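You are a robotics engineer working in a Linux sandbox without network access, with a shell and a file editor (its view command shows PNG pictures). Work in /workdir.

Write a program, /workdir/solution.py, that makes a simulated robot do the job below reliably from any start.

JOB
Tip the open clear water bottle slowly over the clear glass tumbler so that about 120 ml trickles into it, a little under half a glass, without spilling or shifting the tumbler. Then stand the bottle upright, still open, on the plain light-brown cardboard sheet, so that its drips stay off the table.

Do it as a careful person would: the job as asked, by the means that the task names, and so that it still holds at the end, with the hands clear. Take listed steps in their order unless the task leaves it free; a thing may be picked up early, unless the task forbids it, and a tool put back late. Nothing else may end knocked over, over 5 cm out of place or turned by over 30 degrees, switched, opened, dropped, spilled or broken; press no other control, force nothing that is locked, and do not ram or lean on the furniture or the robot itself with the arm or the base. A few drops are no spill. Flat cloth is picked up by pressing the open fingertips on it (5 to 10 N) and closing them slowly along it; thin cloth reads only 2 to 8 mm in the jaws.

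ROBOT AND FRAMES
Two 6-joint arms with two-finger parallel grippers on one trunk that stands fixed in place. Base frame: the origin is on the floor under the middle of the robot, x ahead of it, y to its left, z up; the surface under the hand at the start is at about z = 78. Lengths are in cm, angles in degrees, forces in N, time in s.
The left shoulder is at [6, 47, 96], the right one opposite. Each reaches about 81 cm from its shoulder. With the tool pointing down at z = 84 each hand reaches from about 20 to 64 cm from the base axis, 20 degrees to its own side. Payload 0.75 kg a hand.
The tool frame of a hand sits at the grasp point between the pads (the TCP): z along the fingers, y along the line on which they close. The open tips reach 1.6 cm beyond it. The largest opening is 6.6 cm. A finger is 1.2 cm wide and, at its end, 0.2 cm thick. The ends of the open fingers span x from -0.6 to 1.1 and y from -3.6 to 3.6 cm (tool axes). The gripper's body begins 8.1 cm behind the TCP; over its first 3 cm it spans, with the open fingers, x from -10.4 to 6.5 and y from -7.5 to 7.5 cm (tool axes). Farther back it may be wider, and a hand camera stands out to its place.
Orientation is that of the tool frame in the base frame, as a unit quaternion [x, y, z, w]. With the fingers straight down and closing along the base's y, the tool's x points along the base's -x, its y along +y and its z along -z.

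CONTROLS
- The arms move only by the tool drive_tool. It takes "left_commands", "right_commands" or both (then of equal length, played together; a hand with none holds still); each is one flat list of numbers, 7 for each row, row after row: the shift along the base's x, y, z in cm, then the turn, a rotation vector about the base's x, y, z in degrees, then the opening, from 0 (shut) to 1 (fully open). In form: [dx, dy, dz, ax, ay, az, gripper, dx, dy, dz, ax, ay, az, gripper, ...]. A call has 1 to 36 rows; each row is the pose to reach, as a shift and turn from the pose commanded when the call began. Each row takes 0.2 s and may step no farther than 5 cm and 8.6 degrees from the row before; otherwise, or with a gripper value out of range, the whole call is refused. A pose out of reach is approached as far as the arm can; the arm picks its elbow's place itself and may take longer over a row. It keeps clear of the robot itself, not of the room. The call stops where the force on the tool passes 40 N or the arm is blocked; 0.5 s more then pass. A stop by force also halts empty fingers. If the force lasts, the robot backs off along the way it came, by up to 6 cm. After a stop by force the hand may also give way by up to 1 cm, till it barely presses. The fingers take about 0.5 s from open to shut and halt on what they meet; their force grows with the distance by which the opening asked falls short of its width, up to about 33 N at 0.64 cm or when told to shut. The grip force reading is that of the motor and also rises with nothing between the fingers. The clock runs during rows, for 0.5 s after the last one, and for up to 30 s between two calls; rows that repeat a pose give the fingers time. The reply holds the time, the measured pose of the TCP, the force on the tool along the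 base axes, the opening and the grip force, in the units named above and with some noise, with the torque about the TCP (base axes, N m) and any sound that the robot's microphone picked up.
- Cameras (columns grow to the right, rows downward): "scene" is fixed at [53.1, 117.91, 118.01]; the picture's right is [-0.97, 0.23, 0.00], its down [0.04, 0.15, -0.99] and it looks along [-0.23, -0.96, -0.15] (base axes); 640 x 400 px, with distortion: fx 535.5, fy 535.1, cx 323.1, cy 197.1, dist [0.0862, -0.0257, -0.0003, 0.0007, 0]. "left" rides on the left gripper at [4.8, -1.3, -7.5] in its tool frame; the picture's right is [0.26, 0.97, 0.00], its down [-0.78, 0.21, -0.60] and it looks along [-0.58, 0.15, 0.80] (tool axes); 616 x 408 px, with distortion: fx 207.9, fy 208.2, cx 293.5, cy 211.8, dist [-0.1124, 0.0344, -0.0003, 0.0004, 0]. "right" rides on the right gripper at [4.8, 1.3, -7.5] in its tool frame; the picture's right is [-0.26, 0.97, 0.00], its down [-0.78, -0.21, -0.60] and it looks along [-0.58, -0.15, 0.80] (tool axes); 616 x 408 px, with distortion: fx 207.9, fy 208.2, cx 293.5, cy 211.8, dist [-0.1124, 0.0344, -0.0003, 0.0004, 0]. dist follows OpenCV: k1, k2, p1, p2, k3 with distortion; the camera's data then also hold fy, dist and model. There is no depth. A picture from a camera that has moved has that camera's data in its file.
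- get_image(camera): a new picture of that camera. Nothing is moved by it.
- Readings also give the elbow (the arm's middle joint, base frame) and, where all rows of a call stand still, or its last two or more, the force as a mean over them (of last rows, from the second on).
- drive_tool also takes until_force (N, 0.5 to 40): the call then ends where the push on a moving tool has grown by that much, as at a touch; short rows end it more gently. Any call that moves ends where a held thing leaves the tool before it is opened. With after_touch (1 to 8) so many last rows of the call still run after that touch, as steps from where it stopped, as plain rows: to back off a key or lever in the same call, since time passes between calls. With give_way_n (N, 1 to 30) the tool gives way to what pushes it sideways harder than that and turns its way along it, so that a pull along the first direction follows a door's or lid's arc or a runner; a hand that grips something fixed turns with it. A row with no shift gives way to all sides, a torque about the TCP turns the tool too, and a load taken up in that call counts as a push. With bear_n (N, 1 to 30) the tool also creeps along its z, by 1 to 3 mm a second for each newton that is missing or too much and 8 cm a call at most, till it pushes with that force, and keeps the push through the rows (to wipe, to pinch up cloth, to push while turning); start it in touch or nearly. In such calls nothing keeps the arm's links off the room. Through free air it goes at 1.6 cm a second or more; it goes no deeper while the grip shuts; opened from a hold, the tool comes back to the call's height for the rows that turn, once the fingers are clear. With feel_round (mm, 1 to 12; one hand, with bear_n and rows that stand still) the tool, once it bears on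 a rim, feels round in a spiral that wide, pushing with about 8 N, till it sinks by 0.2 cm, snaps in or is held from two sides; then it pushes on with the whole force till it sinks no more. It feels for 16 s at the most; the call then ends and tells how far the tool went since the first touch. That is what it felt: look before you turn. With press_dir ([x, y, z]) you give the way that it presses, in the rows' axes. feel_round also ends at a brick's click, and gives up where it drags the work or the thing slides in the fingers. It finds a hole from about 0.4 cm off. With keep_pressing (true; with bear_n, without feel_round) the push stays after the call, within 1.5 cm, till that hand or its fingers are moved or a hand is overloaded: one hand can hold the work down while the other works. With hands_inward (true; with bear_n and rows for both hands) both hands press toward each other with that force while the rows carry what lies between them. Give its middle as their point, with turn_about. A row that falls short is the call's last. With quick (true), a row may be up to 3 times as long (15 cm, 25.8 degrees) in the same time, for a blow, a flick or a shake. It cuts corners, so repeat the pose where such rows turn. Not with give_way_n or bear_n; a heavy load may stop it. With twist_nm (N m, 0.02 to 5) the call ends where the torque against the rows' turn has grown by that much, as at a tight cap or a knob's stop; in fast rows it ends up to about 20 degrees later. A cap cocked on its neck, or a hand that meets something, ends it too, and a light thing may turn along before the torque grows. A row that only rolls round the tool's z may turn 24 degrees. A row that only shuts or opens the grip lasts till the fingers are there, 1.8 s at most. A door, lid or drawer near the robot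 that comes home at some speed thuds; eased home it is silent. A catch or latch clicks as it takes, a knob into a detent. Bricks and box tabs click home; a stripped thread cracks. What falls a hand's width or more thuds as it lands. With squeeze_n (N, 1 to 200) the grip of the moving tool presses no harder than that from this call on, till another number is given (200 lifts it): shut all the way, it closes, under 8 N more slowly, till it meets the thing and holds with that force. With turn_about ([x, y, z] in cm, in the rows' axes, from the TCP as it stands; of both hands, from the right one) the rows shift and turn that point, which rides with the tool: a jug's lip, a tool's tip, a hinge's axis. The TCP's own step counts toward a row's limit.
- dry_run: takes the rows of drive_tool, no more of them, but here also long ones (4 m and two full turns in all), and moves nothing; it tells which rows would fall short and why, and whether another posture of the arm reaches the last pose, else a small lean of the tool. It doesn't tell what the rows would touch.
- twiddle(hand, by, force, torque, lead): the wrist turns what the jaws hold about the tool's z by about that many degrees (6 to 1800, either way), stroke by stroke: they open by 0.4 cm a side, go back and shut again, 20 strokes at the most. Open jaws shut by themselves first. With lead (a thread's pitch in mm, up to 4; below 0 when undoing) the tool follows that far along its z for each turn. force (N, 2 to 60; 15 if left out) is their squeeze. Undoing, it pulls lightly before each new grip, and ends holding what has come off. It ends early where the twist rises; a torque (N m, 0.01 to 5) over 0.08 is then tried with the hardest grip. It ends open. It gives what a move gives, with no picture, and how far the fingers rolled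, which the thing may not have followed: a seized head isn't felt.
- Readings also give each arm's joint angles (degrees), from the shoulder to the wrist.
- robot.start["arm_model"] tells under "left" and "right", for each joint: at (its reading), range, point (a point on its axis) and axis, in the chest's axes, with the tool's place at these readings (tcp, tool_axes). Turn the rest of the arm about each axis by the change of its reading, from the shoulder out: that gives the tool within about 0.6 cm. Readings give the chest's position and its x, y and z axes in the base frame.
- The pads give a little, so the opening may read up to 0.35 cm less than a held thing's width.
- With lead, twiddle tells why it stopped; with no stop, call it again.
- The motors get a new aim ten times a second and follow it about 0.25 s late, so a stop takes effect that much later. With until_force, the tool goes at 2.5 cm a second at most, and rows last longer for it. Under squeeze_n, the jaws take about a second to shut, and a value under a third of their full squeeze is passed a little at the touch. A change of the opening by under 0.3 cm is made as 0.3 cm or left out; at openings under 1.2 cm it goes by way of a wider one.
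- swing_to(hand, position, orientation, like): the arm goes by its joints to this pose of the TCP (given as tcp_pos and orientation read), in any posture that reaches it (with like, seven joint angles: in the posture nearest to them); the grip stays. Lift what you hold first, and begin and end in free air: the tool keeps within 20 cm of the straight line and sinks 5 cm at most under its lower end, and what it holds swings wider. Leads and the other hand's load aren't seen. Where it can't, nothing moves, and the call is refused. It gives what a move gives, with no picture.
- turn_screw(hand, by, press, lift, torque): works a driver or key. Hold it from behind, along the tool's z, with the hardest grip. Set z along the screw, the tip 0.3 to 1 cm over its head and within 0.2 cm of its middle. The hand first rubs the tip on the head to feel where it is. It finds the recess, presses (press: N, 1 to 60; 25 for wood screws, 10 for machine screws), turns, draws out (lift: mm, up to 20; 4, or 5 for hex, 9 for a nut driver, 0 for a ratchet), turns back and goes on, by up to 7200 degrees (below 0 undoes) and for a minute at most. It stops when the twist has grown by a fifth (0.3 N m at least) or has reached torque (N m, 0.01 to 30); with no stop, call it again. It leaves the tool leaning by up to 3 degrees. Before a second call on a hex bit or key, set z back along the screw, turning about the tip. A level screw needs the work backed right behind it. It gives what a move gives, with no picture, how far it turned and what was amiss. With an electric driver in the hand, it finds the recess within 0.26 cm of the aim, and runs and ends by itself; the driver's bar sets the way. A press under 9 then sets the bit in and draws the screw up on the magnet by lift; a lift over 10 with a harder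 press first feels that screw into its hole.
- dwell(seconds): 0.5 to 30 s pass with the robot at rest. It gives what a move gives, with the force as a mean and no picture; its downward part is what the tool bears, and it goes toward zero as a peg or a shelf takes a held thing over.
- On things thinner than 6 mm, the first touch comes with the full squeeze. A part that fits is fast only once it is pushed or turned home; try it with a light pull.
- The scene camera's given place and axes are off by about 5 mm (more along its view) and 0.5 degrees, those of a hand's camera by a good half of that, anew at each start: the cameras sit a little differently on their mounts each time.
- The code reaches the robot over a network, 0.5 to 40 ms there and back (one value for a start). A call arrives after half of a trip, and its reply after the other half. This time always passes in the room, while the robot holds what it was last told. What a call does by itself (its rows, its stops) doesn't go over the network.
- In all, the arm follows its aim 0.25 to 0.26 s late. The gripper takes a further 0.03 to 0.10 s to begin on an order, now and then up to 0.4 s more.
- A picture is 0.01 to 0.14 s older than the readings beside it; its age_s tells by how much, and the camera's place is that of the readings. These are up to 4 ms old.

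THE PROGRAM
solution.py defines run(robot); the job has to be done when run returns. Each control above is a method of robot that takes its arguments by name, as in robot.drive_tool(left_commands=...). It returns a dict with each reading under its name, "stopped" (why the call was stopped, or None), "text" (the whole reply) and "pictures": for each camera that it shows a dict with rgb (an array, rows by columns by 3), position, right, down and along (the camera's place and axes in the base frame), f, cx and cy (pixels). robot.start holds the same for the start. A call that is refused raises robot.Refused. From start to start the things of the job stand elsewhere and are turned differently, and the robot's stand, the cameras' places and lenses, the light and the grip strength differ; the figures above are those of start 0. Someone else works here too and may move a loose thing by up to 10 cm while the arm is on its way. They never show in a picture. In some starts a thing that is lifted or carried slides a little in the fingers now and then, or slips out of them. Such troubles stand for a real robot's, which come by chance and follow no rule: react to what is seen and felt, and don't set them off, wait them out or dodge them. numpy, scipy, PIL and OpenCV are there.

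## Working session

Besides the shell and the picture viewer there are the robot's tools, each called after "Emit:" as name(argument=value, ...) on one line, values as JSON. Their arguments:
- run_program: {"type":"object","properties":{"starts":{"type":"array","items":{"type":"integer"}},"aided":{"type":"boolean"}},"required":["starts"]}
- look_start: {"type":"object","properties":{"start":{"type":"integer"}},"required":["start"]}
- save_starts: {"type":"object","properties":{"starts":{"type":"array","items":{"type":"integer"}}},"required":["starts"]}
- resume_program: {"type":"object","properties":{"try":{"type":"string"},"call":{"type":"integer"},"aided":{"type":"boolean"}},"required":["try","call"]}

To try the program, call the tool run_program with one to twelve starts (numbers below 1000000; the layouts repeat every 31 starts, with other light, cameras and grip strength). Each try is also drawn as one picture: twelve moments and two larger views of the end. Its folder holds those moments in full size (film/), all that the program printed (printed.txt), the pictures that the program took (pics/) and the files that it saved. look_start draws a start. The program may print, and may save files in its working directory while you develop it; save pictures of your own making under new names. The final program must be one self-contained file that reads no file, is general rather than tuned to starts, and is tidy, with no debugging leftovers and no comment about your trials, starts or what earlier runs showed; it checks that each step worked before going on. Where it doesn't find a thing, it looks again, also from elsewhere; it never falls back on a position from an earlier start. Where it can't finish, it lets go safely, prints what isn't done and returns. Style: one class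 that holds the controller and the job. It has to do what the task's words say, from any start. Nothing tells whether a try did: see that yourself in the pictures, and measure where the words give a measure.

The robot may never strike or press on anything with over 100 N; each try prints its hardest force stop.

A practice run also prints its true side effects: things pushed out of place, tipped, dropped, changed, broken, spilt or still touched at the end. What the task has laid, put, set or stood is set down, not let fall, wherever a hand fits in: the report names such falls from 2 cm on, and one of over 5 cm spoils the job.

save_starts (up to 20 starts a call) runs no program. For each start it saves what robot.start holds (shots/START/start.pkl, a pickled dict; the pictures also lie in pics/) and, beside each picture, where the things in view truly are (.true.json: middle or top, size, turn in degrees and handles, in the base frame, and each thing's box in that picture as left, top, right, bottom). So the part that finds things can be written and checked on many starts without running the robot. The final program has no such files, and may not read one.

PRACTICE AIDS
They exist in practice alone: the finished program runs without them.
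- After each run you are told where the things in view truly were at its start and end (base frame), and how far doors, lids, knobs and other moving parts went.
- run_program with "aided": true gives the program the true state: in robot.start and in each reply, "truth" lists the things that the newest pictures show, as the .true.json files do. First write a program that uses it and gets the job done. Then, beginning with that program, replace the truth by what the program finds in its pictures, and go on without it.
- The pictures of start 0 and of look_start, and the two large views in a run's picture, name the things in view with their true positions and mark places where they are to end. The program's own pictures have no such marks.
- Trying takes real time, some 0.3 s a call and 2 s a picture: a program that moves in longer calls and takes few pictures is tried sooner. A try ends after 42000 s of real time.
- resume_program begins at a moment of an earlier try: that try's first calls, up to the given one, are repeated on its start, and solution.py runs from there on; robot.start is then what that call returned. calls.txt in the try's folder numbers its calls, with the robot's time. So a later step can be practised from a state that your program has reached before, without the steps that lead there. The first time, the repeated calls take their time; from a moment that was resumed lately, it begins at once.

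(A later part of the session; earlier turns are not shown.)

```bash
cd /workdir && cat src/e_job.py
```

```text
# ---------------------------------------------------------------- the robot and its job

class Pourer:
    """Drives both arms, keeps an estimate of where things are, and does the job step by step."""

    def __init__(self, robot):
        self.robot, self.reading = robot, robot.start
        self.models = robot.start["arm_model"]
        self.chest = np.array(robot.start["chest position"])
        self.shoulders = {hand: self.chest + self.models[hand]["point"][1] for hand in SIDES}
        self.opening = {hand: 1.0 for hand in SIDES}
        self.mounts = {hand: find_mount(robot.start["pictures"][hand], *self.raw_pose(hand), self.gap(hand))
                       for hand in SIDES}
        self.state = np.zeros(20)
        self.cover = np.diag(np.r_[JOINT_ERRORS, JOINT_ERRORS, np.full(6, 30.0)] ** 2)
        self.sheet_yaw = 0.0
        self.hand = self.watcher = None  # the hand that pours, and the one that looks on
        self.grip = None  # the held bottle's foot and axis in the tool's frame
        self.level = FLOOR_HEIGHT  # of the water in the tumbler
        self.brink = 72.0  # from this tilt on the water is soon to come

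    # ------------------------------------------------------------ readings and the estimate

    def raw_pose(self, hand):
        return (np.array(self.reading[hand + "_tcp_pos"]),
                Rotation.from_quat(self.reading[hand + "_orientation"]).as_matrix())

    def gap(self, hand):
        return self.reading[hand + "_finger_gap"]

    def joints(self, hand):
        axes, points = joint_lines(self.models[hand], self.reading[hand + "_joint angles"])
        return axes, points + self.chest

    def corrected(self, hand, position, rotation):
        """A pose as the motors give it, set right by the estimated joint offsets."""
        axes, points = self.joints(hand)
        offsets = self.state[SLOTS[hand]]
        return (position + np.radians(offsets) @ np.cross(axes, position - points),
                turn(offsets @ axes) @ rotation)

    def pose(self, hand):
        return self.corrected(hand, *self.raw_pose(hand))

    def place(self, name):
        return at_height(self.state[SLOTS[name]], TABLE)

    def look(self, hand):
        picture = self.robot.get_image(camera=hand)["pictures"][hand]
        mount = self.mounts[hand]
        tool = camera_axes(picture).T @ mount.axes
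        pose = self.corrected(hand, picture["position"] - tool @ mount.given, tool)
        shot = make_shot(picture, mount, *pose, self.gap(hand))
        shot.hand, shot.joints, shot.state = hand, self.joints(hand), self.state.copy()
        return shot

    def sway(self, hand, joints, point):
        """How a point that is reckoned from this hand moves with each entry of the estimate."""
        slopes = np.zeros((3, len(self.state)))
        slopes[:, SLOTS[hand]] = np.radians(np.cross(joints[0], point - joints[1])).T
        return slopes

    def update(self, slopes, wanted):
        """A Kalman step toward slopes @ state = wanted, in units of the noise, unless that is unlikely."""
        surprise = wanted - slopes @ self.state
        spread = np.linalg.inv(slopes @ self.cover @ slopes.T + np.eye(len(wanted)))
        if surprise @ spread @ surprise > 30:
            return False
        gain = self.cover @ slopes.T @ spread
        self.state = self.state + gain @ surprise
        self.cover = self.cover - gain @ slopes @ self.cover
        return True

    def loosen(self, name, amount):
        self.cover[SLOTS[name], SLOTS[name]] += np.diag(np.ones_like(self.state[SLOTS[name]]) * amount ** 2)

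    def learn(self, shot, name, fit):
        """Take in one sighting of a thing that stands on the table, also if it has been moved."""
        weights = sight_weights(fit.point - shot.position, fit.depth_noise)
        leaning = np.zeros((2, len(self.state)))
        leaning[:, SLOTS[shot.hand]] = np.cross(shot.joints[0], fit.axis).T[:2]
        slopes = np.vstack([weights @ self.sway(shot.hand, shot.joints, fit.point), leaning / 2])
        wanted = slopes @ shot.state + np.r_[weights @ ((TABLE + fit.height) * UP - fit.point),
                                             -np.degrees(fit.axis[:2]) / 2]
        slopes[:3, SLOTS[name]] = -weights[:, :2]
        self.loosen(shot.hand, 0.06 * JOINT_ERRORS)
        if not self.update(slopes, wanted):
            cover = self.cover.copy()
            self.loosen(name, 20.0)
            if not self.update(slopes, wanted):
                self.cover = cover
                return False
        if name == "sheet":
            self.sheet_yaw = fit.yaw
        return True

    def spot(self, shot, name, reach=13.0):
        """Look for a thing at and round its last place, and take in where it is now."""
        place = self.place(name)
        fit = (name == "tumbler" and confirm_tumbler(shot, place)
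               or FINDERS[name](shot, place[:2] - reach, np.minimum(place[:2] + reach, AREA[1])))
        return fit is not None and self.learn(shot, name, fit)

    def held_bottle(self):
        position, rotation = self.pose(self.hand)
        return position + rotation @ self.grip.foot, rotation @ self.grip.axis

    # ------------------------------------------------------------ moving

    def send(self, rows, **options):
        commands = {hand + "_commands": np.c_[steps, np.full(len(steps), self.opening[hand])].ravel().tolist()
                    for hand, steps in rows.items()}
        self.reading = self.robot.drive_tool(**commands, **options)
        if self.grip is not None and self.gap(self.hand) < LOST_GAP:
            raise Setback()
        return self.reading["stopped"]

    def drive(self, paths, **options):
        """Play a row of poses for each hand, as steps from where that hand is measured to be."""
        now = {hand: self.pose(hand) for hand in paths}
        return self.send({hand: [np.r_[p - now[hand][0], turn_between(now[hand][1], r)] for p, r in path]
                          for hand, path in paths.items()}, **options)

    def way_to(self, hand, goal):
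        """How far the hand is from a pose; 2.5 degrees count as a centimetre."""
        position, rotation = self.pose(hand)
        return max(np.linalg.norm(goal[0] - position), np.linalg.norm(turn_between(rotation, goal[1])) / 2.5)

    def move(self, goals, step=3.0, leg=12, within=1.0):
        """Go straight to a pose for each hand, by `step` a row and `leg` rows a call."""
        stops = tries = 0
        rest = max(self.way_to(*item) for item in goals.items())
        while rest > within and tries < 4:
            rows = int(np.ceil(rest / step))
            shares = np.r_[np.arange(1, rows + 1) / rows, 1][:leg + 1 if rows <= leg else leg]
            stopped = self.drive({hand: between(self.pose(hand), goal, shares) for hand, goal in goals.items()})
            stops += bool(stopped)
            if stops > 4:
                raise Failure("an arm was stopped: " + stopped)
            before, rest = rest, max(self.way_to(*item) for item in goals.items())
            tries = 0 if stopped else tries + (rows <= leg or rest > before - step)
        return rest <= within

    def rise(self, hand):
        position, rotation = self.pose(hand)
        if position[2] < HIGH - 3:
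            self.move({hand: (at_height(position, HIGH), rotation)}, within=2.5)

    def swing(self, hand, position, rotation):
        """Change between the postures with the wrist bent down and up, high over the table."""
        angles = arm_joints(self.shoulders[hand], position, rotation)[0]
        like = np.insert(angles, 2, 0.0) * [-SIDES[hand], 1, 1, 1, -SIDES[hand], 1, -SIDES[hand]]
        self.reading = self.robot.swing_to(hand=hand, position=position.tolist(), like=like.tolist(),
                                           orientation=Rotation.from_matrix(rotation).as_quat().tolist())

    def bent_up(self, hand):
        angles = self.reading[hand + "_joint angles"]
        return angles[5] * np.cos(np.radians(angles[4])) < 0

    def go_over(self, hand, position, rotation, bend=1):
        """Bring the empty hand to this pose's place, high over the table."""
        self.rise(hand)
        position = at_height(position, max(position[2], HIGH))
        if self.bent_up(hand) != (bend < 0):
            outward = azimuth(position - self.shoulders[hand])
            spot = at_height(self.shoulders[hand] + 42 * heading(outward), HIGH)
            self.swing(hand, spot, tool_frame(outward, 60 if bend > 0 else 0))
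        self.move({hand: (position, rotation)}, within=2.0)

    def roll(self, angle, rows):
        """Tip the bottle on by this angle, or back, with the wrist alone."""
        axis = self.raw_pose(self.hand)[1][:, 2] * SIDES[self.hand]
        return self.send({self.hand: [np.r_[0, 0, 0, share * angle * axis]
                                      for share in np.arange(1, rows + 1) / rows]})

    def take_up_slack(self):
        """Urge the hand upward till it begins to rise; else the shoulder sticks and the hand dips."""
        height = self.pose(self.hand)[0][2]
        for _ in range(5):
            self.send({self.hand: [np.r_[share * UP, 0, 0, 0] for share in (0.5, 1.0)]})
            if self.pose(self.hand)[0][2] > height + 0.3:
                break

    def set_fingers(self, opening):
        self.opening[self.hand] = opening
        self.send({self.hand: np.zeros((4, 6))}, squeeze_n=SQUEEZE)

    @staticmethod
    def side_pose(hand, x, y, z, yaw, pitch):
        return np.array([x, y * SIDES[hand], z], float), tool_frame(yaw * SIDES[hand], pitch)

    # ------------------------------------------------------------ finding the things

    def survey(self, names):
        """Look over the table with both hands, from more places if need be, till all is found."""
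        for hand in SIDES:
            self.rise(hand)
            if self.bent_up(hand):
                self.go_over(hand, *self.side_pose(hand, *PARKED))
        seen = {name: [] for name in names}
        for poses in SURVEYS:
            for pose in poses:
                self.move({hand: self.side_pose(hand, *pose) for hand in SIDES}, within=2.0)
                for shot in [self.look(hand) for hand in SIDES]:
                    for name in names:
                        fit = FINDERS[name](shot, *AREA)
                        seen[name] += [(shot, fit)] if fit is not None else []
            agreed = {name: agreeing(seen[name]) for name in names}
            if all(len(group) > 1 for group in agreed.values()):
                break
        for name, group in agreed.items():
            self.loosen(name, 20.0)
            if not any([self.learn(shot, name, fit) for shot, fit in group]):
                raise Failure(f"the {name} was not found")

    def choose_hand(self):
        """Give the bottle to the arm that can best take it, pour and set it down."""
        def cost(hand):
            shoulder, tumbler = self.shoulders[hand], self.place("tumbler")
            return (side_approach(shoulder, self.place("bottle"), tumbler, STAND_OFF)[0]
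                    + 2 * plan_pour(shoulder, usual_grip(), -SIDES[hand], tumbler)[0]
                    + plan_place(shoulder, self.place("sheet"), self.sheet_yaw, tumbler)[0])

        self.hand, self.watcher = sorted(SIDES, key=cost)

    def pouring_arm(self):
        """The pouring arm with its hand and what that holds, as balls."""
        position, rotation = self.pose(self.hand)
        corners = [self.shoulders[self.hand], self.reading[self.hand + "_elbow"],
                   position - WRIST_TO_TCP * rotation[:, 2]]
        links = np.vstack([np.linspace(start, end, 7) for start, end in zip(corners, corners[1:])])
        hand = HAND if self.grip is None else np.vstack([HAND, bottle_balls(self.grip, (3, 8, 13, 18))])
        return np.vstack([np.c_[links, np.full(len(links), 4.0)],
                          np.c_[position + hand[:, :3] @ rotation.T, hand[:, 3]]])

    def watch(self, points, target, distance, elevation, toward, lowest=0.0):
        """Put the watching hand where it has these points in view."""
        hand = self.watcher
        pose = plan_look(self.shoulders[hand], self.mounts[hand], self.pouring_arm(), points, target,
                         distance, elevation, toward, lowest)
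        self.go_over(hand, *pose)
        self.move({hand: pose}, within=2.0 if lowest else 0.8)

    def glimpse(self, name, swerve=0, distance=20):
        """Look down on a thing with the watching hand. False if it isn't seen."""
        place = self.place(name)
        points = place + np.vstack([(12 if name == "sheet" else 8) * CIRCLE, 4 * CIRCLE + TOPS[name] * UP])
        self.watch(points, place, distance, 55.0, azimuth(place - self.shoulders[self.watcher]) + swerve, HIGH)
        return self.spot(self.look(self.watcher), name)

    def locate(self, name):
        """Look for a thing from one side after another till it is seen."""
        if not any(self.glimpse(name, *lookout) for lookout in LOOKOUTS):
            raise Failure(f"the {name} was not found")

    def moved(self, places):
        """Look with the watching hand whether one of these things has left its place."""
        shot = self.look(self.watcher)
        for name in places:
            self.spot(shot, name)
        return self.elsewhere(places)

    def elsewhere(self, places):
        return any(apart(place, self.place(name)) > 2.0 for name, place in places.items())

    def places(self, *names):
        return {name: self.place(name) for name in names}

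    # ------------------------------------------------------------ taking and carrying the bottle

    def reach_for_bottle(self):
        """Come down behind the bottle. Gives the approach's direction, or None if things have moved."""
        hand, places = self.hand, self.places("bottle", "tumbler")
        _, yaw = side_approach(self.shoulders[hand], places["bottle"], places["tumbler"], STAND_OFF)
        position = places["bottle"] + GRIP_HEIGHT * UP - STAND_OFF * heading(yaw)
        self.go_over(self.watcher, *self.side_pose(self.watcher, *PARKED))
        self.go_over(hand, position, tool_frame(yaw, 0), -1)
        for height in (104.0, 96.0, position[2] + 1):
            if self.moved(places):
                return None
            self.move({hand: (at_height(position, height), tool_frame(yaw, GRIP_PITCH))}, 2.0, 5, 1.2)
        return yaw

    def close_in(self, yaw):
        """Steer the open fingers round the bottle by the hand's own camera. Gives the grip, or None."""
        hand = self.hand
        stages = [STAND_OFF, 9.0, 5.5, 3.2, 1.2, -GRIP_DEPTH]
        foot, axis, doubt = self.place("bottle"), UP, (1.5, 4.0)
        for _ in range(16):
            shot = self.look(hand)
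            fit = fit_bottle(shot, foot, axis, *doubt)
            if fit.label < 0.3 or apart(fit.foot, self.place("bottle")) > 4:
                return None
            foot, axis, doubt = fit.foot, fit.axis, (0.5, 1.5)
            middle = foot + GRIP_HEIGHT * axis
            rotation = turn(np.degrees(np.cross(UP, axis))) @ tool_frame(yaw, GRIP_PITCH)
            way = unit(np.cross(rotation[:, 1], axis))
            ahead, aside, above = np.array([way, rotation[:, 1], axis]) @ (middle - shot.tcp)
            lined_up = abs(aside) < max(0.25, 0.1 * ahead) and abs(above) < max(0.6, 0.2 * ahead)
            if lined_up and ahead < 0.45 - GRIP_DEPTH:
                return grip_of(shot, fit)
            back = max([s for s in stages if s < ahead - 1.0] + stages[-1:]) if lined_up else max(ahead, stages[-1])
            goal = middle - back * way, rotation
            rows = int(np.ceil(self.way_to(hand, goal)))
            if self.drive({hand: between(self.pose(hand), goal, np.r_[np.arange(1, rows + 1) / rows, 1])}):
                return None
        return None

    def back_off(self, distance):
        """Draw the open hand straight back and a little up."""
        self.take_up_slack()
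        start, rotation = self.pose(self.hand)
        way = 0.3 * UP - unit(at_height(rotation[:, 2], 0))
        for done in [d for d in (1.0, 2.0, 3.5) if d < distance] + [distance]:
            self.move({self.hand: (start + done * way, rotation)}, 1.0, 4, 0.5 if done < 4 else 1.5)

    def measure_grip(self):
        """See how the bottle lies in the fingers now. False if it can't be made out."""
        fit = fit_grip(self.look(self.hand), self.grip, self.gap(self.hand))
        self.grip = fit or self.grip
        return fit is not None

    def check_grip(self):
        if not self.measure_grip() or not grip_is_good(self.grip):
            raise Setback()

    def upright(self, yaw):
        """Tool axes that point along yaw and hold the bottle upright."""
        rotation = tool_frame(yaw, GRIP_PITCH)
        return turn(np.degrees(np.cross(rotation @ self.grip.axis, UP))) @ rotation

    def holding_at(self, foot, yaw):
        rotation = self.upright(yaw)
        return foot - rotation @ self.grip.foot, rotation

    def holding_yaw(self):
        return azimuth(self.pose(self.hand)[1][:, 2])

    def lift(self):
        """Lift the bottle off the table; one that stands too far out is first slid nearer."""
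        position, rotation = self.pose(self.hand)
        shift = plan_slide(self.shoulders[self.hand], position, rotation, self.grip, self.place("tumbler"))
        if shift.any():
            rows = int(2 * np.linalg.norm(shift))
            self.drive({self.hand: between((position, rotation), (position + shift + 2 * UP, rotation),
                                           np.arange(1, rows + 1) / rows)})
        foot = self.held_bottle()[0]
        for height in (2.0, CARRY_HEIGHT):
            self.move({self.hand: self.holding_at(at_height(foot, TABLE + height), azimuth(rotation[:, 2]))}, 1.0, 3)
            self.check_grip()
        if self.held_bottle()[0][2] < TABLE + CARRY_HEIGHT / 2:
            raise Setback()

    def take_bottle(self):
        for _ in range(5):
            self.choose_hand()
            yaw = self.reach_for_bottle()
            if yaw is None:
                continue
            grip = self.close_in(yaw)
            if grip is not None:
                self.set_fingers(0.0)
                self.grip = grip
                self.check_grip()
                return self.lift()
            ahead = (self.place("bottle") - self.pose(self.hand)[0]) @ heading(yaw)
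            self.back_off(max(9.0 - ahead, 1.0))
            self.survey(["bottle"])
        raise Failure("the bottle could not be picked up")

    def hold_at_height(self, height):
        foot = at_height(self.held_bottle()[0], TABLE + height)
        self.move({self.hand: self.holding_at(foot, self.holding_yaw())}, 1.0, 4)

    def carry(self, foot, yaw, places, height=CARRY_HEIGHT):
        """Carry the upright bottle till its foot hangs over a spot. False if a thing moves meanwhile."""
        self.hold_at_height(height)
        hand, goal = self.hand, self.holding_at(at_height(foot, TABLE + height), yaw)
        stops = plan_carry(self.shoulders[hand], self.pose(hand), goal, self.grip, self.place("tumbler"))
        legs = []
        for start, end in zip([self.pose(hand)] + stops, stops):
            count = int(np.linalg.norm(end[0] - start[0]) / 8) + 1
            legs += [(position + rotation @ self.grip.foot, azimuth(rotation[:, 2]))
                     for position, rotation in between(start, end, np.arange(1, count + 1) / count)]
        for leg in legs:
            self.move({hand: self.holding_at(*leg)}, 1.2, 4, 1.0 if leg is legs[-1] else 2.0)
            self.check_grip()
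            if self.moved(places):
                return False
        if apart(self.held_bottle()[0], foot) > 2.5:
            raise Failure("the arm does not reach far enough with the bottle")
        return True

    # ------------------------------------------------------------ pouring
    # The estimate rests from the moment that `scene` is made: all is then measured in the watcher's pictures.

    def tipped(self):
        return tilt(self.held_bottle()[1])

    def pouring_pose(self, yaw, angle, rim):
        upright, sense = self.upright(yaw), -SIDES[self.hand]
        return pour_position(upright, self.grip, sense, rim), rolled(upright, self.grip, sense, angle)

    def come_alongside(self, attempt):
        """Bring the upright bottle beside the tumbler and the watcher opposite it. Gives what that sees."""
        height = CARRY_HEIGHT if self.glimpse("tumbler") else CLEAR_HEIGHT
        places = self.places("tumbler")
        rim = places["tumbler"] + RIM_HEIGHT * UP
        _, yaw = plan_pour(self.shoulders[self.hand], self.grip, -SIDES[self.hand], places["tumbler"])
        position, rotation = self.pouring_pose(yaw, POUR_TILT, rim)
        if not self.carry(position + self.upright(yaw) @ self.grip.foot, yaw, places, height):
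            return None
        points = places["tumbler"] + np.vstack([3.5 * CIRCLE, 4 * CIRCLE + RIM_HEIGHT * UP, 2.5 * CIRCLE + 17 * UP])
        self.watch(points, rim, 20.0, 19.0, azimuth(-rotation @ self.grip.axis) + (0, 0, 40, -40)[attempt % 4])
        if not self.spot(self.look(self.watcher), "tumbler"):
            self.locate("tumbler")
            return None
        if self.elsewhere(places):
            return None
        self.hold_at_height(CARRY_HEIGHT)
        tumbler = confirm_tumbler(self.look(self.watcher), self.place("tumbler"))
        return tumbler and SimpleNamespace(tumbler=tumbler, yaw=yaw, offset=np.zeros(3))

    def sight_mouth(self, shot, scene):
        """Follow the ring at the bottle's neck: how far it is, across the view, from its reckoned place."""
        foot, axis = self.held_bottle()
        expected = foot + RING_HEIGHT * axis + scene.offset
        centre, match = fit_ring(shot, expected, axis)
        if match > 0.15:
            ray = unit(centre - shot.position)
            seen = centre - foot - RING_HEIGHT * axis
            scene.offset = seen - ray * (ray @ seen)
        return match > 0.15

    def lip_is_safe(self, scene):
        lip = lip_of(*self.held_bottle()) + scene.offset - scene.tumbler.point
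        return np.hypot(*lip[:2]) < 2.3 + 0.06 * max(POUR_TILT - 7 - self.tipped(), 0) and lip[2] > 1.5

    def aim(self, scene):
        """Tip the bottle to just short of pouring, with its mouth over the tumbler."""
        def pose(angle):
            return self.pouring_pose(scene.yaw, angle, scene.tumbler.point - scene.offset)

        self.move({self.hand: (self.pose(self.hand)[0], pose(READY_TILT - 15)[1])}, 1.2, 6)
        for _ in range(4):
            self.move({self.hand: pose(READY_TILT)}, 0.8, 6, 0.4)
            self.measure_grip()
            shot = self.look(self.watcher)
            if not self.sight_mouth(shot, scene) or not confirm_tumbler(shot, scene.tumbler.foot):
                return False
            if self.way_to(self.hand, pose(READY_TILT)) < 0.6:
                break
        return self.lip_is_safe(scene)

    def gauge(self, shot, scene, rise=1.5):
        """Read the water's level, which can only have risen by so much. False if it doesn't show."""
        level, clarity = water_level(shot, scene.tumbler, max(self.level - 0.4, FLOOR_HEIGHT), self.level + rise)
        if clarity > 0.15:
            self.level = level
        return clarity > 0.15

    def trickle(self, scene):
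        """Tip the bottle on little by little, and back when enough has run out. False if it is cut short."""
        history, dry, flowing, unseen, enough = [], None, False, 0, False
        while self.tipped() < MAX_TILT and unseen < 4 and not enough:
            shot = self.look(self.watcher)
            self.sight_mouth(shot, scene)
            grey = floor_greyness(shot, scene.tumbler)
            dry = grey if dry is None else dry
            flowing = flowing or grey > dry + 0.03
            shows = self.gauge(shot, scene) if flowing or self.level > FLOOR_HEIGHT else False
            history.append((self.reading["time_s"], volume_at(self.level)))
            volume, rate = trend(history[-5:])
            flowing = flowing or volume > history[0][1] + 6
            unseen = unseen + 1 if flowing and not shows else 0
            enough = volume + STOPPING_TIME * rate >= AMOUNT
            self.trace(shot, scene, grey - dry, rate, shows)
            if not self.lip_is_safe(scene) or not (flowing or confirm_tumbler(shot, scene.tumbler.foot)):
                break
            wanted = np.clip((AMOUNT - volume) / 5, TRICKLE / 2, TRICKLE)
            if not flowing:
                self.roll(1.5 if self.tipped() < self.brink else 0.6, 1)
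            elif not enough:
                self.roll(np.clip(0.1 * wanted - 0.06 * rate, 0, 0.5) * shows, 1)
        self.brink = self.tipped() - 4 if flowing else self.brink
        self.roll(-12, 3)
        self.roll(READY_TILT - self.tipped(), 6)
        self.reading = self.robot.dwell(seconds=2.0)
        return (flowing or self.level > FLOOR_HEIGHT) and self.gauge(self.look(self.watcher), scene, 3.0) and enough

    def trace(self, *values):
        pass

    def right_bottle(self):
        """Bring the tipped bottle upright, at carrying height."""
        upright = self.upright(self.holding_yaw())
        position = at_height(self.pose(self.hand)[0], TABLE + CARRY_HEIGHT - (upright @ self.grip.foot)[2])
        if self.tipped() > READY_TILT - 15:
            self.move({self.hand: (position, rolled(upright, self.grip, -SIDES[self.hand], READY_TILT - 15))}, 1.0, 3)
        self.move({self.hand: (position, upright)}, 1.5, 6)

    def filled(self):
        return volume_at(self.level) >= AMOUNT - LEEWAY

    def pour(self):
        for attempt in range(6):
            scene = self.come_alongside(attempt)
            if scene is None:
                continue
            while not self.filled() and self.aim(scene) and self.trickle(scene):
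                pass
            self.right_bottle()
            self.check_grip()
            if self.filled():
                return
        raise Failure("the water could not be poured")

    # ------------------------------------------------------------ setting the bottle down

    def set_down(self, foot, yaw):
        """Lower the bottle till the table carries it, let go and draw back."""
        self.move({self.hand: self.holding_at(at_height(foot, TABLE + 2.0), yaw)}, 0.8, 3, 0.5)
        stalls = 0
        for _ in range(20):
            height = self.held_bottle()[0][2]
            stopped = self.drive({self.hand: [self.holding_at(at_height(foot, height - s), yaw) for s in (0.25, 0.5)]})
            sunk = height - self.held_bottle()[0][2]
            stalls = stalls + 1 if sunk < 0.12 and height < TABLE + 1.5 else 0
            if stalls == 3 or stopped or height < TABLE - 2.0:
                break
        self.let_go()

    def let_go(self):
        self.state[SLOTS["bottle"]] = self.held_bottle()[0][:2]
        self.loosen("bottle", 2.0)
        self.grip = None
        self.set_fingers(1.0)
        self.back_off(9.0)

    def stand_bottle(self):
        self.glimpse("sheet")
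        for _ in range(4):
            places = self.places("sheet")
            _, foot, yaw = plan_place(self.shoulders[self.hand], places["sheet"], self.sheet_yaw, self.place("tumbler"))
            if self.carry(foot, yaw, places):
                self.locate("sheet")
                if not self.elsewhere(places):
                    return self.set_down(foot, yaw)
        raise Failure("the bottle could not be brought to the sheet")

    def stands_on_sheet(self):
        self.spot(self.look(self.watcher), "sheet")
        self.locate("bottle")
        offset = (self.place("bottle") - self.place("sheet")) @ turn(self.sheet_yaw * UP)[:, :2]
        return (np.abs(offset) < SHEET_HALF - BOTTLE_RADIUS).all()

    # ------------------------------------------------------------ the whole job

    def put_away(self):
        """Stand the bottle down where it is, if it is still in the hand."""
        grip = self.grip
        if grip is not None and self.gap(self.hand) > LOST_GAP:
            if self.tipped() > 20:
                self.right_bottle()
            self.set_down(self.held_bottle()[0], self.holding_yaw())
        elif grip is not None:
            self.let_go()

    def withdraw(self):
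        if self.hand is not None:
            self.go_over(self.watcher, *self.side_pose(self.watcher, *PARKED))
            self.rise(self.hand)

    def do_job(self):
        self.survey(["bottle", "tumbler", "sheet"])
        for _ in range(5):
            try:
                self.take_bottle()
                if not self.filled():
                    self.pour()
                self.stand_bottle()
                if self.stands_on_sheet():
                    return
            except Setback:
                self.put_away()
                self.survey(["bottle"])
        raise Failure("the bottle could not be stood on the sheet")

    def run(self):
        try:
            self.do_job()
            print(f"Poured about {volume_at(self.level):.0f} ml; the bottle stands on the sheet.")
        except (Failure, self.robot.Refused) as trouble:
            print(f"Not done: {trouble}. About {volume_at(self.level):.0f} ml are in the tumbler, "
                  "and the bottle is not known to stand on the sheet.")
        try:
            self.put_away()
            self.withdraw()
        except (Failure, Setback, self.robot.Refused) as trouble:
            print(f"The hands could not be drawn back: {trouble}")


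def run(robot):
    Pourer(robot).run()
```

```bash
cd /workdir && cat dev1.py; cat devlib.py; cat dev2.py; cat ed.py; cat ss.sh tr.sh; cat t27.py; cat t26.py; cat t21.py; cat t28.py; ls runs 2>/dev/null; ls
```

```text
def true_err(r,P):
    return ' '.join(f"{n[0]}{(P.place(n)-r.true(m))[:2]}" for n,m in [('bottle','water bottle'),('tumbler','tumbler'),('sheet','packing board')] if m in r.truth)
class Dev(Pourer):
    def __init__(s,r):
        Pourer.__init__(s,r); r.log[0]['mounts']={h:dict(axes=m.axes,given=m.given,position=m.position) for h,m in s.mounts.items()}
        for n in 'survey choose_hand reach_for_bottle close_in measure_grip take_bottle carry come_alongside aim trickle pour set_down stand_bottle back_off locate glimpse lift set_fingers stands_on_sheet put_away withdraw'.split(): s.wrap(n)
    def say(s,*a):
        t=' '.join(str(x) for x in a); s.robot.log[-1].setdefault('say',[]).append(t); open('say.txt','a').write(f"[{len(s.robot.log)-1} {s.reading['time_s']}] {t}\n")
    def wrap(s,n):
        f=getattr(s,n)
        def g(*a,**k):
            try: v=f(*a,**k)
            except (Setback,Failure) as e: s.say(n,'RAISED',type(e).__name__,e); raise
            r=s.robot; b=r.truth.get('water bottle',{})
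            o=f"{n} {[x for x in a if isinstance(x,str)] or ''} -> {v if not isinstance(v,SimpleNamespace) else 'ok'} {s.hand}"
            if n in('survey','spot'): o+=' '+true_err(r,s)+(f" at {s.place(a[1])[:2]}" if n=='spot' else '')
            elif s.grip is not None and s.hand:
                ft,ax=s.held_bottle(); u=usual_grip()
                o+=f" gap {s.gap(s.hand)} grip {s.grip.foot+9.5*s.grip.axis} {np.degrees(np.cross(u.axis,s.grip.axis))} mid {ft+10.65*ax} tilt {tilt(ax):.1f}"
            if n in('measure_grip','close_in','stand_bottle'): o+=f" TRUE {b.get('centre')} {b.get('tilt')}"
            if n=='trickle':
                o+=f" level {s.level:.2f} vol {volume_at(s.level):.0f}"; e=water_edge(s.last_shot,a[0].tumbler,1.5,8); print(f"trickle {v} {volume_at(s.level):.0f} ml, edge {volume_at(e[0]):.0f} ({e[1]:.2f})")
            if n=='come_alongside' and v: s.robot.log[-1]['scene']=(v.tumbler.foot,v.tumbler.axis); o+=f" match {v.tumbler.match}"
            s.say(o); return v
        setattr(s,n,g)
    def look(s,h):
        sh=Pourer.look(s,h); d=s.robot.log[-1]; d['shot']=(sh.tcp,sh.tool); d['state']=s.state.copy(); d['grip']=None if s.grip is None else (s.grip.foot,s.grip.axis); d['hand']=s.hand
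        d['held']=None if s.grip is None else s.held_bottle(); s.last_shot=sh; return sh
    def send(s,rows,**k):
        try: v=Pourer.send(s,rows,**k)
        finally:
            s.robot.log[-1]['pose']={h:s.pose(h) for h in SIDES}
            if s.reading['stopped']: s.say('STOP',list(rows),s.reading['stopped'][:150])
        return v
    def move(s,goals,*a,**k):
        v=Pourer.move(s,goals,*a,**k)
        if not v: s.say('SHORT',{h:round(s.way_to(h,g),1) for h,g in goals.items()},s.robot.log[-1]['where'][4:])
        return v
    def trace(s,shot,scene,wet,rate,shows):
        ft,ax=s.held_bottle(); b=s.robot.truth.get('water bottle',{})
        s.say(f"  tilt {tilt(ax):.1f} ({b.get('tilt')}) wet {wet:.3f} level {s.level:.2f} {shows} free {np.array(water_level(shot,scene.tumbler,1.2,8))} edge {np.array(water_edge(shot,scene.tumbler,1.5,8))} vol {volume_at(s.level):.0f} rate {rate:.1f} lip {lip_of(ft,ax)+scene.offset-scene.tumbler.point} off {scene.offset}")
def job(r):
    P=Dev(r)
    try: P.run()
    finally: print(P.hand,'t',P.reading['time_s'],'calls',len(r.log),'stops',sum(bool(d.get('stopped')) for d in r.log))
def run(robot): dev_run(robot,job)


# ======== dev harness
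import pickle as _pickle, traceback as _tb, time as _time
np.set_printoptions(precision=2, suppress=True, linewidth=200)
class Proxy:
    def __init__(s, robot):
        s._r = robot; s.start = robot.start; s.Refused = robot.Refused; s.log = []; s.truth = {}; s.marks = []
        s._note('start', {}, robot.start)
    def _note(s, name, kw, rep):
        t = rep.get('truth')
        if t:
            for th in (t['things'] if isinstance(t, dict) else t): s.truth[th['name']] = th
        d = {k: v for k, v in rep.items() if k not in ('pictures', 'text', 'truth')}
        d['call'] = name; d['kw'] = kw; d['cams'] = list(rep.get('pictures') or {})
        if t: d['truth'] = {th['name']: th for th in (t['things'] if isinstance(t, dict) else t) if th['name'] in ('water bottle', 'tumbler', 'packing board', 'kitchen scale')}
        import sys
        f = sys._getframe(2); names = []
        while f and len(names) < 6: names.append(f.f_code.co_name); f = f.f_back
        d['where'] = names
        if 'sound' in rep.get('text', '') or 'heard' in rep.get('text', ''): d['text'] = rep['text']
        s.log.append(d)
    def __getattr__(s, name):
        f = getattr(s._r, name)
        def call(**kw):
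            try: rep = f(**kw)
            except s.Refused as e:
                s.log.append(dict(call=name, kw=kw, refused=str(e), cams=[], where=[])); raise
            s._note(name, kw, rep); return rep
        return call
    def true(s, name): return at_height(s.truth[name]['centre'], 78.0)
    def save(s): _pickle.dump(s.log, open('log.pkl', 'wb'))
def dev_run(robot, job):
    p = Proxy(robot)
    try: job(p)
    except Exception: print(_tb.format_exc()[-1500:])
    finally: p.save()
def weigh(P,r,tag):
    sc=r.truth['kitchen scale']; top=sc['foot_top_z'][1]; spot=at_height(sc['centre'],top)+[1.0,1.0,0]
    _,yaw=side_approach(P.shoulders[P.hand],spot,P.place('tumbler'),7.)
    P.watch(at_height(spot,78)+10*CIRCLE,at_height(spot,78),14,60.,None,HIGH-4)
    P.carry(spot,yaw,{}); P.move({P.hand:P.holding_at(spot+2*UP,yaw)},.8,3,.5)
    stalls=0
    for _ in range(20):
        h=P.held_bottle()[0][2]; st=P.drive({P.hand:[P.holding_at(at_height(spot,h-s),yaw) for s in (.25,.5)]})
        stalls=stalls+1 if h-P.held_bottle()[0][2]<.12 and h<top+1.5 else 0
        if stalls==3 or st: break
    g=P.grip; foot=P.held_bottle()[0]; P.grip=None; P.set_fingers(1.); P.back_off(6.); P.reading=r.dwell(seconds=3)
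    P.look(P.watcher); P.say('WEIGH',tag,len(r.log)-1); P.state[SLOTS['bottle']]=foot[:2]
    global TABLE
    TABLE=top; g=P.close_in(yaw); TABLE=78.
    P.set_fingers(0.); P.grip=g; P.check_grip(); f=P.held_bottle()[0]
    P.move({P.hand:P.holding_at(f+3*UP,yaw)},1.,3); P.check_grip()
def job(r):
    global AMOUNT,CARRY_HEIGHT
    P=Dev(r); CARRY_HEIGHT=6.
    P.survey(["bottle","tumbler","sheet"]); print(r.truth['kitchen scale']); P.take_bottle(); weigh(P,r,0)
    for AMOUNT in (120.,):
        P.pour(); print('level',P.level,volume_at(P.level)); weigh(P,r,AMOUNT)
    P.stand_bottle(); print(P.stands_on_sheet()); P.withdraw()
def sub(path, old, new):
    path='/workdir/src/'+{'a':'a_head','b':'b_vision','c':'c_find','d':'d_plan','e':'e_job'}.get(path,path)+'.py'
    s=open(path).read(); assert s.count(old)==1,(path,old[:60],s.count(old)); open(path,'w').write(s.replace(old,new))
def cut(path, start, end, new):
    path='/workdir/src/'+{'a':'a_head','b':'b_vision','c':'c_find','d':'d_plan','e':'e_job'}.get(path,path)+'.py'
    s=open(path).read(); assert s.count(start)==1,(start,s.count(start)); a=s.index(start); b=s.index(end,a+1) if end else len(s); open(path,'w').write(s[:a]+new+s[b:])
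#!/bin/bash
grep -v "^\[.*\]   tilt" /workdir/runs/$1/say.txt | grep -v "spot \[\|set_fingers" | sed 's/  */ /g; s/stopped in //; s/np.float64//g' | cut -c1-${2:-150}
#!/bin/bash
grep "   tilt" /workdir/runs/$1/say.txt | tail -${2:-30} | python3 -c "
import sys,re
for l in sys.stdin:
    m=re.search(r'^\[(\d+).*tilt (\S+) \((\w+)\) wet (\S+) level (\S+) (\w)\w+ free \[(.*?)\] edge \[(.*?)\].*rate (\S+) lip \[(.*?)\]',l); g=m.groups()
    print(g[0],g[1],'w'+g[3],'L'+g[4]+g[5],'f'+'/'.join(g[6].split()),'r'+g[8],end=' | ')
print('lip',g[9])"
from t26 import *
import time
for name in sys.argv[1:]:
    r,fr=frames(name); o=[]; fr=[f for f in fr if f[1] is fr[-1][1]]; ref=wall_view(r.shot(fr[0][0]),fr[0][1])
    for i,t in fr[-34:]:
        sh=r.shot(i); t0=time.time(); L,c=water_level(wall_view(sh,t),ref,np.arange(1.2,6.5,.05)); o.append('%.2f/%d'%(L,c*100)); t0=time.time()-t0
    print(name[4:],' '.join(o))
print(t0)
from vis import *
import sys
def frames(name):
    r=Run(name); out=[]; sc=None
    for i,d in enumerate(r.log):
        if 'scene' in d: sc=SimpleNamespace(foot=d['scene'][0],axis=d['scene'][1])
        if d['call']=='get_image' and 'trickle' in d.get('where',[]): out.append((i,sc))
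    return r,out
H=np.arange(0.0,8.0,0.05)
def wall(sh,t,span=45):
    front=spokes(t.axis,sh.position-t.foot,np.linspace(-span,span,31))
    return sample(sh.colour,project(sh,t.foot+H[:,None,None]*t.axis+inner_radius(H)[:,None,None]*front))
if __name__=='__main__':
    ims=[];ims2=[];ims3=[]; store={}
    for name in sys.argv[1:]:
        r,fr=frames(name); W=np.array([wall(r.shot(i),t) for i,t in fr[-42:]])
        m=np.median(W,2); m=m-np.median(m[0,30:90],0)
        f=lambda a: cv2.resize(a.transpose(1,0,2)[::-1],(160,240),interpolation=0)
        ims.append(f(np.uint8(np.clip(100+m[...,::-1]*330,0,255))))
        cm=lambda v,k,o: f(cv2.applyColorMap(np.uint8(np.clip(o+v*k,0,255)),cv2.COLORMAP_TURBO))
        ims2.append(cm(m[...,0],600,128)); ims3.append(cm(m[...,2]-m[...,0],450,30))
        print(name,'side',np.median(m[-1,35:70],0),'top',np.median(m[-1,100:115],0))
    grid(ims+ims2+ims3,len(ims))
from vis import *
import sys
ims=[]
for name in sys.argv[1:]:
    r=Run(name); ids=[i for i,c in r.pics if 'trickle' in r.log[i].get('where',[])]
    sc=[d['scene'] for d in r.log if 'scene' in d][-1]; t=SimpleNamespace(foot=sc[0],axis=sc[1])
    for i in (ids[0],ids[-22],ids[-10],ids[-2],ids[-1]):
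        sh=r.shot(i); c=project(sh,t.foot+8*UP); L=water_level(sh,t,1.2,8)[0]
        im=draw(sh,[t.foot+L*t.axis+inner_radius(L)*spokes(t.axis,sh.position-t.foot,[-100,-80,80,100])],1.6,(c[0]-70,c[1]-100,140,220))[::-1,::-1].copy()
        cv2.putText(im,f'{i} {L:.2f}',(3,13),0,.45,(0,255,255),1,cv2.LINE_AA); ims.append(im)
    print(name,sh.position-t.foot)
grid(ims,5)
from t26 import *
ims=[]
for name in sys.argv[1:]:
    r,fr=frames(name); i,t=fr[-1]; sh=r.shot(i); L,c=water_level(sh,t,1.2,7); W=wall(sh,t,70)
    p=project(sh,t.foot+4.5*UP); k=2.4*np.linalg.norm(sh.position-t.foot)/25; w=int(100*2.4/k)
    im=draw(sh,[t.foot+h*t.axis+inner_radius(h)*spokes(t.axis,sh.position-t.foot,np.arange(-90,91,15)) for h in (1.2,L,9.2)],k,(p[0]-w/2,p[1]-w*.65,w,w*1.3))[::-1,::-1]
    im=cv2.resize(im,(220,286)); im=np.uint8(np.clip((im-im.mean())*1.8+128,0,255)); cv2.putText(im,f'{name[4:]} {L:.2f} {volume_at(L):.0f}ml',(3,13),0,.45,(0,255,255),1,cv2.LINE_AA); ims.append(im)
    print(name,(sh.position-t.foot).round(),end=' ')
grid(ims,min(5,len(ims)))
003_start1
004_start1
005_start1
006_start0
006_start11
006_start12
006_start13
006_start16
006_start17
006_start2
006_start20
006_start23
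006_start3
006_start5
006_start8
007_start14
007_start8
008_start15
008_start4
009_start15
010_start15
011_start15
012_start15
013_start0
013_start1
013_start2
013_start3
013_start4
013_start5
014_start2
015_start2
016_start2
017_start0
017_start1
017_start2
017_start3
017_start5
017_start9
avg.py
build.sh
common.py
crop.py
dev1.py
dev2.py
dev3.py
devlib.py
e1.py
e2.py
e3.py
e4.py
ed.py
exp1.py
exp2.py
exp3.py
exp4.py
explib.py
fits.pkl
model.json
mont.py
obs.pkl
ov.py
pics
reach.py
runs
shots
solution.py
src
src_v1
ss.sh
start0
t1.py
t10.py
t11.py
t12.py
t13.py
t14.py
t15.py
t16.py
t17.py
t18.pkl
t18.py
t19.py
t2.py
t20.py
t21.py
t22.py
t23.py
t24.py
t25.py
t26.py
t27.py
t28.py
t3.py
t4.py
t5.py
t6.py
t7.py
t8.py
t9.py
tbl.py
tq.py
tr.sh
view
vis.py
z1.py
```

```bash
cd /workdir && cat t24.py; cat vis.py | head -60; for r in 017_start9 017_start5 017_start2; do echo == $r; ./ss.sh $r 170 | head -24; done
```

```text
from vis import *
import sys
r=Run(sys.argv[1]); h=sys.argv[2]
for i in range(int(sys.argv[3]),int(sys.argv[4])):
    d=r.log[i]
    if d['call']!='drive_tool': continue
    c=np.array(d['kw'].get(h+'_commands',[0]*7)).reshape(-1,7)
    print(i,d['time_s'],len(c),c[-1,:3],'pos',np.array(d[h+'_tcp_pos']),'F',np.array(d[h+'_wrist_force']),'J',np.round(d[h+'_joint angles'],1),'STOP' if d['stopped'] else '')
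import glob,pickle,json
for f in sorted(glob.glob('/workdir/src/[abcd]_*.py')): exec(compile(open(f).read(),f,'exec'))
np.set_printoptions(precision=2,suppress=True,linewidth=200)
def mount_of(start,h):
    p=start['pictures'][h]; R=Rotation.from_quat(start[h+'_orientation']).as_matrix()
    return SimpleNamespace(axes=np.array([p['right'],p['down'],p['along']])@R,position=R.T@(p['position']-np.array(start[h+'_tcp_pos'])),shift=np.zeros(3))
def draw(shot,pieces,k=1,box=None,txt='',col=(0,0,255)):
    im=np.uint8(np.clip(np.exp(shot.colour)-12,0,255)*(.6+.4*shot.free[...,None]))[:,:,::-1]
    if box is None: box=(0,0,im.shape[1],im.shape[0])
    x0,y0,w,h=[int(v) for v in box]
    im=cv2.warpAffine(im,np.array([[k,0,-k*x0],[0,k,-k*y0]],float),(int(w*k),int(h*k)),flags=cv2.INTER_CUBIC)
    for p in pieces:
        for u in project(shot,p.points if hasattr(p,'points') else p): cv2.circle(im,tuple(np.int32((u-[x0,y0])*k*8)),6,col,-1,cv2.LINE_AA,3)
    cv2.putText(im,txt,(3,13),0,.45,(0,255,255),1,cv2.LINE_AA); return im
def grid(ims,cols,out='/workdir/view/a.png'):
    ims=list(ims)
    while len(ims)%cols: ims.append(ims[0]*0)
    cv2.imwrite(out,np.vstack([np.hstack(ims[i:i+cols]) for i in range(0,len(ims),cols)]))
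import os
class Run:
    def __init__(s,name):
        s.dir=name if '/' in name else '/workdir/runs/'+name; s.name=os.path.basename(s.dir); s.start=int(s.name.split('start')[1])
        s.log=pickle.load(open(s.dir+'/log.pkl','rb')); s.mounts={}
        s.pics=[]; last=s.log[0]; truth={}
        for i,d in enumerate(s.log):
            if 'left_tcp_pos' in d: last=d
            truth={**truth,**d.get('truth',{})}; d['T']=truth; d['last']=last
            if d['call']=='get_image': s.pics.append((i,d['kw']['camera']))
    def picture(s,i,h):
        fs=sorted((f[:-4] for f in glob.glob(s.dir+'/pics/*.png') if not os.path.basename(f).startswith('000')),key=lambda f:int(os.path.basename(f).split('_')[0]))
        f=fs[len(fs)-len(s.pics)+s.pics.index((i,h))]; assert f.endswith(h),(f,h)
        p=json.load(open(f+'.json')); p['rgb']=cv2.imread(f+'.png')[:,:,::-1]
        for k in ('position','right','down','along'): p[k]=np.array(p[k])
        return p
    def mount(s,h):
        if h not in s.mounts:
            i=[i for i,c in s.pics if c==h][0]; d=dict(s.log[i]['last']); d['pictures']={h:s.picture(i,h)}
            s.mounts[h]=find_mount(d['pictures'][h],np.array(d[h+'_tcp_pos']),Rotation.from_quat(d[h+'_orientation']).as_matrix(),d[h+'_finger_gap'])
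        return s.mounts[h]
    def shot(s,i):
        h=s.log[i]['kw']['camera']; p=s.picture(i,h); m=s.mount(h); tool=camera_axes(p).T@m.axes; tcp=p['position']-tool@m.given
        if 'shot' in s.log[i]: tcp,tool=s.log[i]['shot']; m=SimpleNamespace(**s.log[0]['mounts'][h])
        sh=make_shot(p,m,tcp,tool,s.log[i]['last'][h+'_finger_gap']); sh.hand=h; sh.T=s.log[i]['T']; sh.i=i; return sh
    def true(s,name,i=-1): return at_height(s.log[i]['T'][name]['centre'],78.)
def runs(pat): return [Run(d) for d in sorted(glob.glob('/workdir/runs/'+pat),key=lambda d:(d.split('_start')[0],int(d.split('start')[1]))) if os.path.exists(d+'/log.pkl')]
def ring_pts(c,r,n=40): return c+r*spokes(UP,heading(0),np.linspace(0,360,n))
== 017_start9
[17 16.5] survey -> None None b[-0.03 0.65] t[-0.36 0.51] s[0.16 0.34]
[17 16.5] choose_hand -> None left
[26 30.5] reach_for_bottle -> -50.63685541014043 left
[37 38.2] close_in -> ok left TRUE [51.6, -9.4, 88.6] 0
[39 39.9] measure_grip -> True left gap 5.45 grip [ 0.02 0.1 -0.56] [ 0.07 -0.05 -0.31] mid [52.66 -8.76 88.59] tilt 0.5 TRUE [51.7, -9.3, 88.7] 0
[43 44.4] measure_grip -> False left gap 5.42 grip [ 0.02 0.1 -0.56] [ 0.07 -0.05 -0.31] mid [50.09 -5.61 90.47] tilt 0.6 TRUE [48.4, -5.2, 90.2] 29
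[43 44.4] lift RAISED Setback 
[43 44.4] take_bottle RAISED Setback 
[66 68.9] back_off -> None left
[66 68.9] set_down -> None left
[66 68.9] put_away -> None left
[92 93.7] survey RAISED Failure the bottle was not found
[92 93.7] put_away -> None left
[93 96.7] withdraw -> None left
== 017_start5
[18 20.2] survey -> None None b[-1.15 -0.72] t[-0.37 -0.67] s[-1.02 -0.24]
[18 20.2] choose_hand -> None left
[27 34.0] reach_for_bottle -> -44.856736192724334 left
[38 41.9] close_in -> ok left TRUE [56.5, -1.4, 88.6] 0
[40 43.7] measure_grip -> True left gap 5.34 grip [-0.03 0.24 -0.86] [-0.13 0.31 0.62] mid [56.23 -2.65 88.59] tilt 1.0 TRUE [56.5, -1.4, 88.7] 0
[44 48.2] measure_grip -> True left gap 5.34 grip [ 0.2 0.22 -1.13] [ -0.08 -15.14 0.36] mid [54.3 1.59 89.99] tilt 14.9 TRUE [54.3, 2.9, 90.2] 19
[44 48.2] lift RAISED Setback 
[44 48.2] take_bottle RAISED Setback 
[67 74.5] back_off -> None left
[67 74.5] set_down -> None left
[67 74.5] put_away -> None left
[71 78.3] SHORT {'left': (15.1)} ['move', 'rise']
[77 84.6] SHORT {'left': (23.8)} ['move', 'go_over']
[81 87.6] SHORT {'left': (23.4), 'right': (10.6)} ['move', 'survey']
[87 91.1] SHORT {'left': (12.9), 'right': (4.6)} ['move', 'survey']
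[89 91.1] survey -> None left b[ 1.27 -2.5 ] t[-0.44 -0.63] s[-1.07 -0.2 ]
[89 91.1] choose_hand -> None left
[98 105.5] reach_for_bottle -> -43.36652402364803 left
[109 112.8] close_in -> ok left TRUE [56.7, 0.5, 88.6] 0
[111 114.4] measure_grip -> True left gap 5.37 grip [ 0.12 0.24 -0.62] [-0.17 0. 0.81] mid [56.59 -0.71 88.58] tilt 0.6 TRUE [56.7, 0.5, 88.7] 0
[115 118.4] measure_grip -> True left gap 5.37 grip [ 0.12 0.25 -0.64] [-0.2 -1.93 0.94] mid [55.41 1.3 90.04] tilt 0.9 TRUE [55.5, 2.5, 90.1] 2
[117 119.6] measure_grip -> True left gap 5.37 grip [ 0.11 0.24 -0.64] [-0.19 -2.01 0.89] mid [55.62 0.95 92.84] tilt 1.0 TRUE [55.7, 2.2, 92.9] 2
[117 119.6] lift -> None left gap 5.37 grip [ 0.11 0.24 -0.64] [-0.19 -2.01 0.89] mid [55.62 0.95 92.84] tilt 1.0
[117 119.6] take_bottle -> None left gap 5.37 grip [ 0.11 0.24 -0.64] [-0.19 -2.01 0.89] mid [55.62 0.95 92.84] tilt 1.0
== 017_start2
[9 10.2] survey -> None None b[ 0.91 -1.46] t[ 0.26 -0.94] s[-0.69 -0.7 ]
[9 10.2] choose_hand -> None right
[18 24.0] reach_for_bottle -> 68.77095016428433 right
[29 31.6] close_in -> ok right TRUE [52.9, 9.3, 88.6] 0
[31 33.6] measure_grip -> True right gap 5.47 grip [-0.15 -0.11 -0.35] [ 0.04 -0.25 -0.21] mid [53.99 8.66 89.38] tilt 0.8 TRUE [53.0, 9.3, 88.7] 0
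[35 40.0] measure_grip -> True right gap 5.44 grip [-0.13 -0.11 -0.37] [ 0.07 -2.63 -0.33] mid [49.96 1.41 90.02] tilt 1.5 TRUE [49.1, 2.0, 89.4] 1
[37 41.3] measure_grip -> True right gap 5.44 grip [-0.15 -0.1 -0.37] [ 0.09 -2.71 -0.44] mid [50.16 1.52 92.69] tilt 0.6 TRUE [49.3, 2.1, 92.0] 1
[37 41.3] lift -> None right gap 5.44 grip [-0.15 -0.1 -0.37] [ 0.09 -2.71 -0.44] mid [50.16 1.52 92.69] tilt 0.6
[37 41.3] take_bottle -> None right gap 5.44 grip [-0.15 -0.1 -0.37] [ 0.09 -2.71 -0.44] mid [50.16 1.52 92.69] tilt 0.6
[39 43.5] glimpse ['tumbler'] -> True right gap 5.44 grip [-0.15 -0.1 -0.37] [ 0.09 -2.71 -0.44] mid [50.19 1.56 92.86] tilt 0.7
[45 49.8] measure_grip -> True right gap 5.44 grip [-0.16 -0.11 -0.36] [ 0.06 -2.82 -0.3 ] mid [51.17 2.88 94.41] tilt 0.8 TRUE [50.5, 3.6, 94.0] 1
[46 49.8] carry -> True right gap 5.44 grip [-0.16 -0.11 -0.36] [ 0.06 -2.82 -0.3 ] mid [51.16 2.89 94.41] tilt 0.8
[50 53.6] come_alongside -> ok right gap 5.44 grip [-0.16 -0.11 -0.36] [ 0.06 -2.82 -0.3 ] mid [51.11 2.96 94.38] tilt 0.7 match [0.42 0.5 0.53]
[56 62.4] measure_grip -> True right gap 5.44 grip [-0.15 -0.08 -0.36] [ 0.13 -2.68 -0.59] mid [49.87 3.57 90.99] tilt 60.4 TRUE [49.4, 4.1, 90.5] 62
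[60 64.7] measure_grip -> True right gap 5.44 grip [-0.15 -0.08 -0.36] [ 0.11 -2.71 -0.54] mid [50.73 4.53 91.48] tilt 60.1 TRUE [50.2, 5.0, 91.0] 61
[61 64.7] aim -> True right gap 5.44 grip [-0.15 -0.08 -0.36] [ 0.11 -2.71 -0.54] mid [50.73 4.53 91.48] tilt 60.1
[160 107.9] trickle -> True right gap 5.44 grip [-0.15 -0.08 -0.36] [ 0.11 -2.71 -0.54] mid [50.88 4.46 91.11] tilt 60.6 level 4.50 vol 121
[167 116.0] measure_grip -> True right gap 5.44 grip [-0.16 -0.1 -0.37] [ 0.06 -2.97 -0.29] mid [51.65 3.85 93.96] tilt 0.9 TRUE [51.1, 4.4, 93.5] 1
[167 116.0] pour -> None right gap 5.44 grip [-0.16 -0.1 -0.37] [ 0.06 -2.97 -0.29] mid [51.65 3.85 93.96] tilt 0.9
[172 123.4] SHORT {'left': (2.8)} ['move', 'go_over']
[176 126.3] SHORT {'left': (2.5)} ['move', 'watch']
[177 126.3] glimpse ['sheet'] -> False right gap 5.44 grip [-0.16 -0.1 -0.37] [ 0.06 -2.97 -0.29] mid [51.66 3.75 94.17] tilt 0.9
[180 129.2] measure_grip -> True right gap 5.44 grip [-0.16 -0.09 -0.37] [ 0.03 -3.03 -0.16] mid [48.85 -3.64 94.38] tilt 0.0 TRUE [48.4, -3.0, 94.1] 1
[184 132.3] measure_grip -> True right gap 5.44 grip [-0.15 -0.11 -0.38] [ 0.08 -2.85 -0.38] mid [ 45.83 -11.06 94.16] tilt 0.0 TRUE [45.4, -10.3, 93.9] 1
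```

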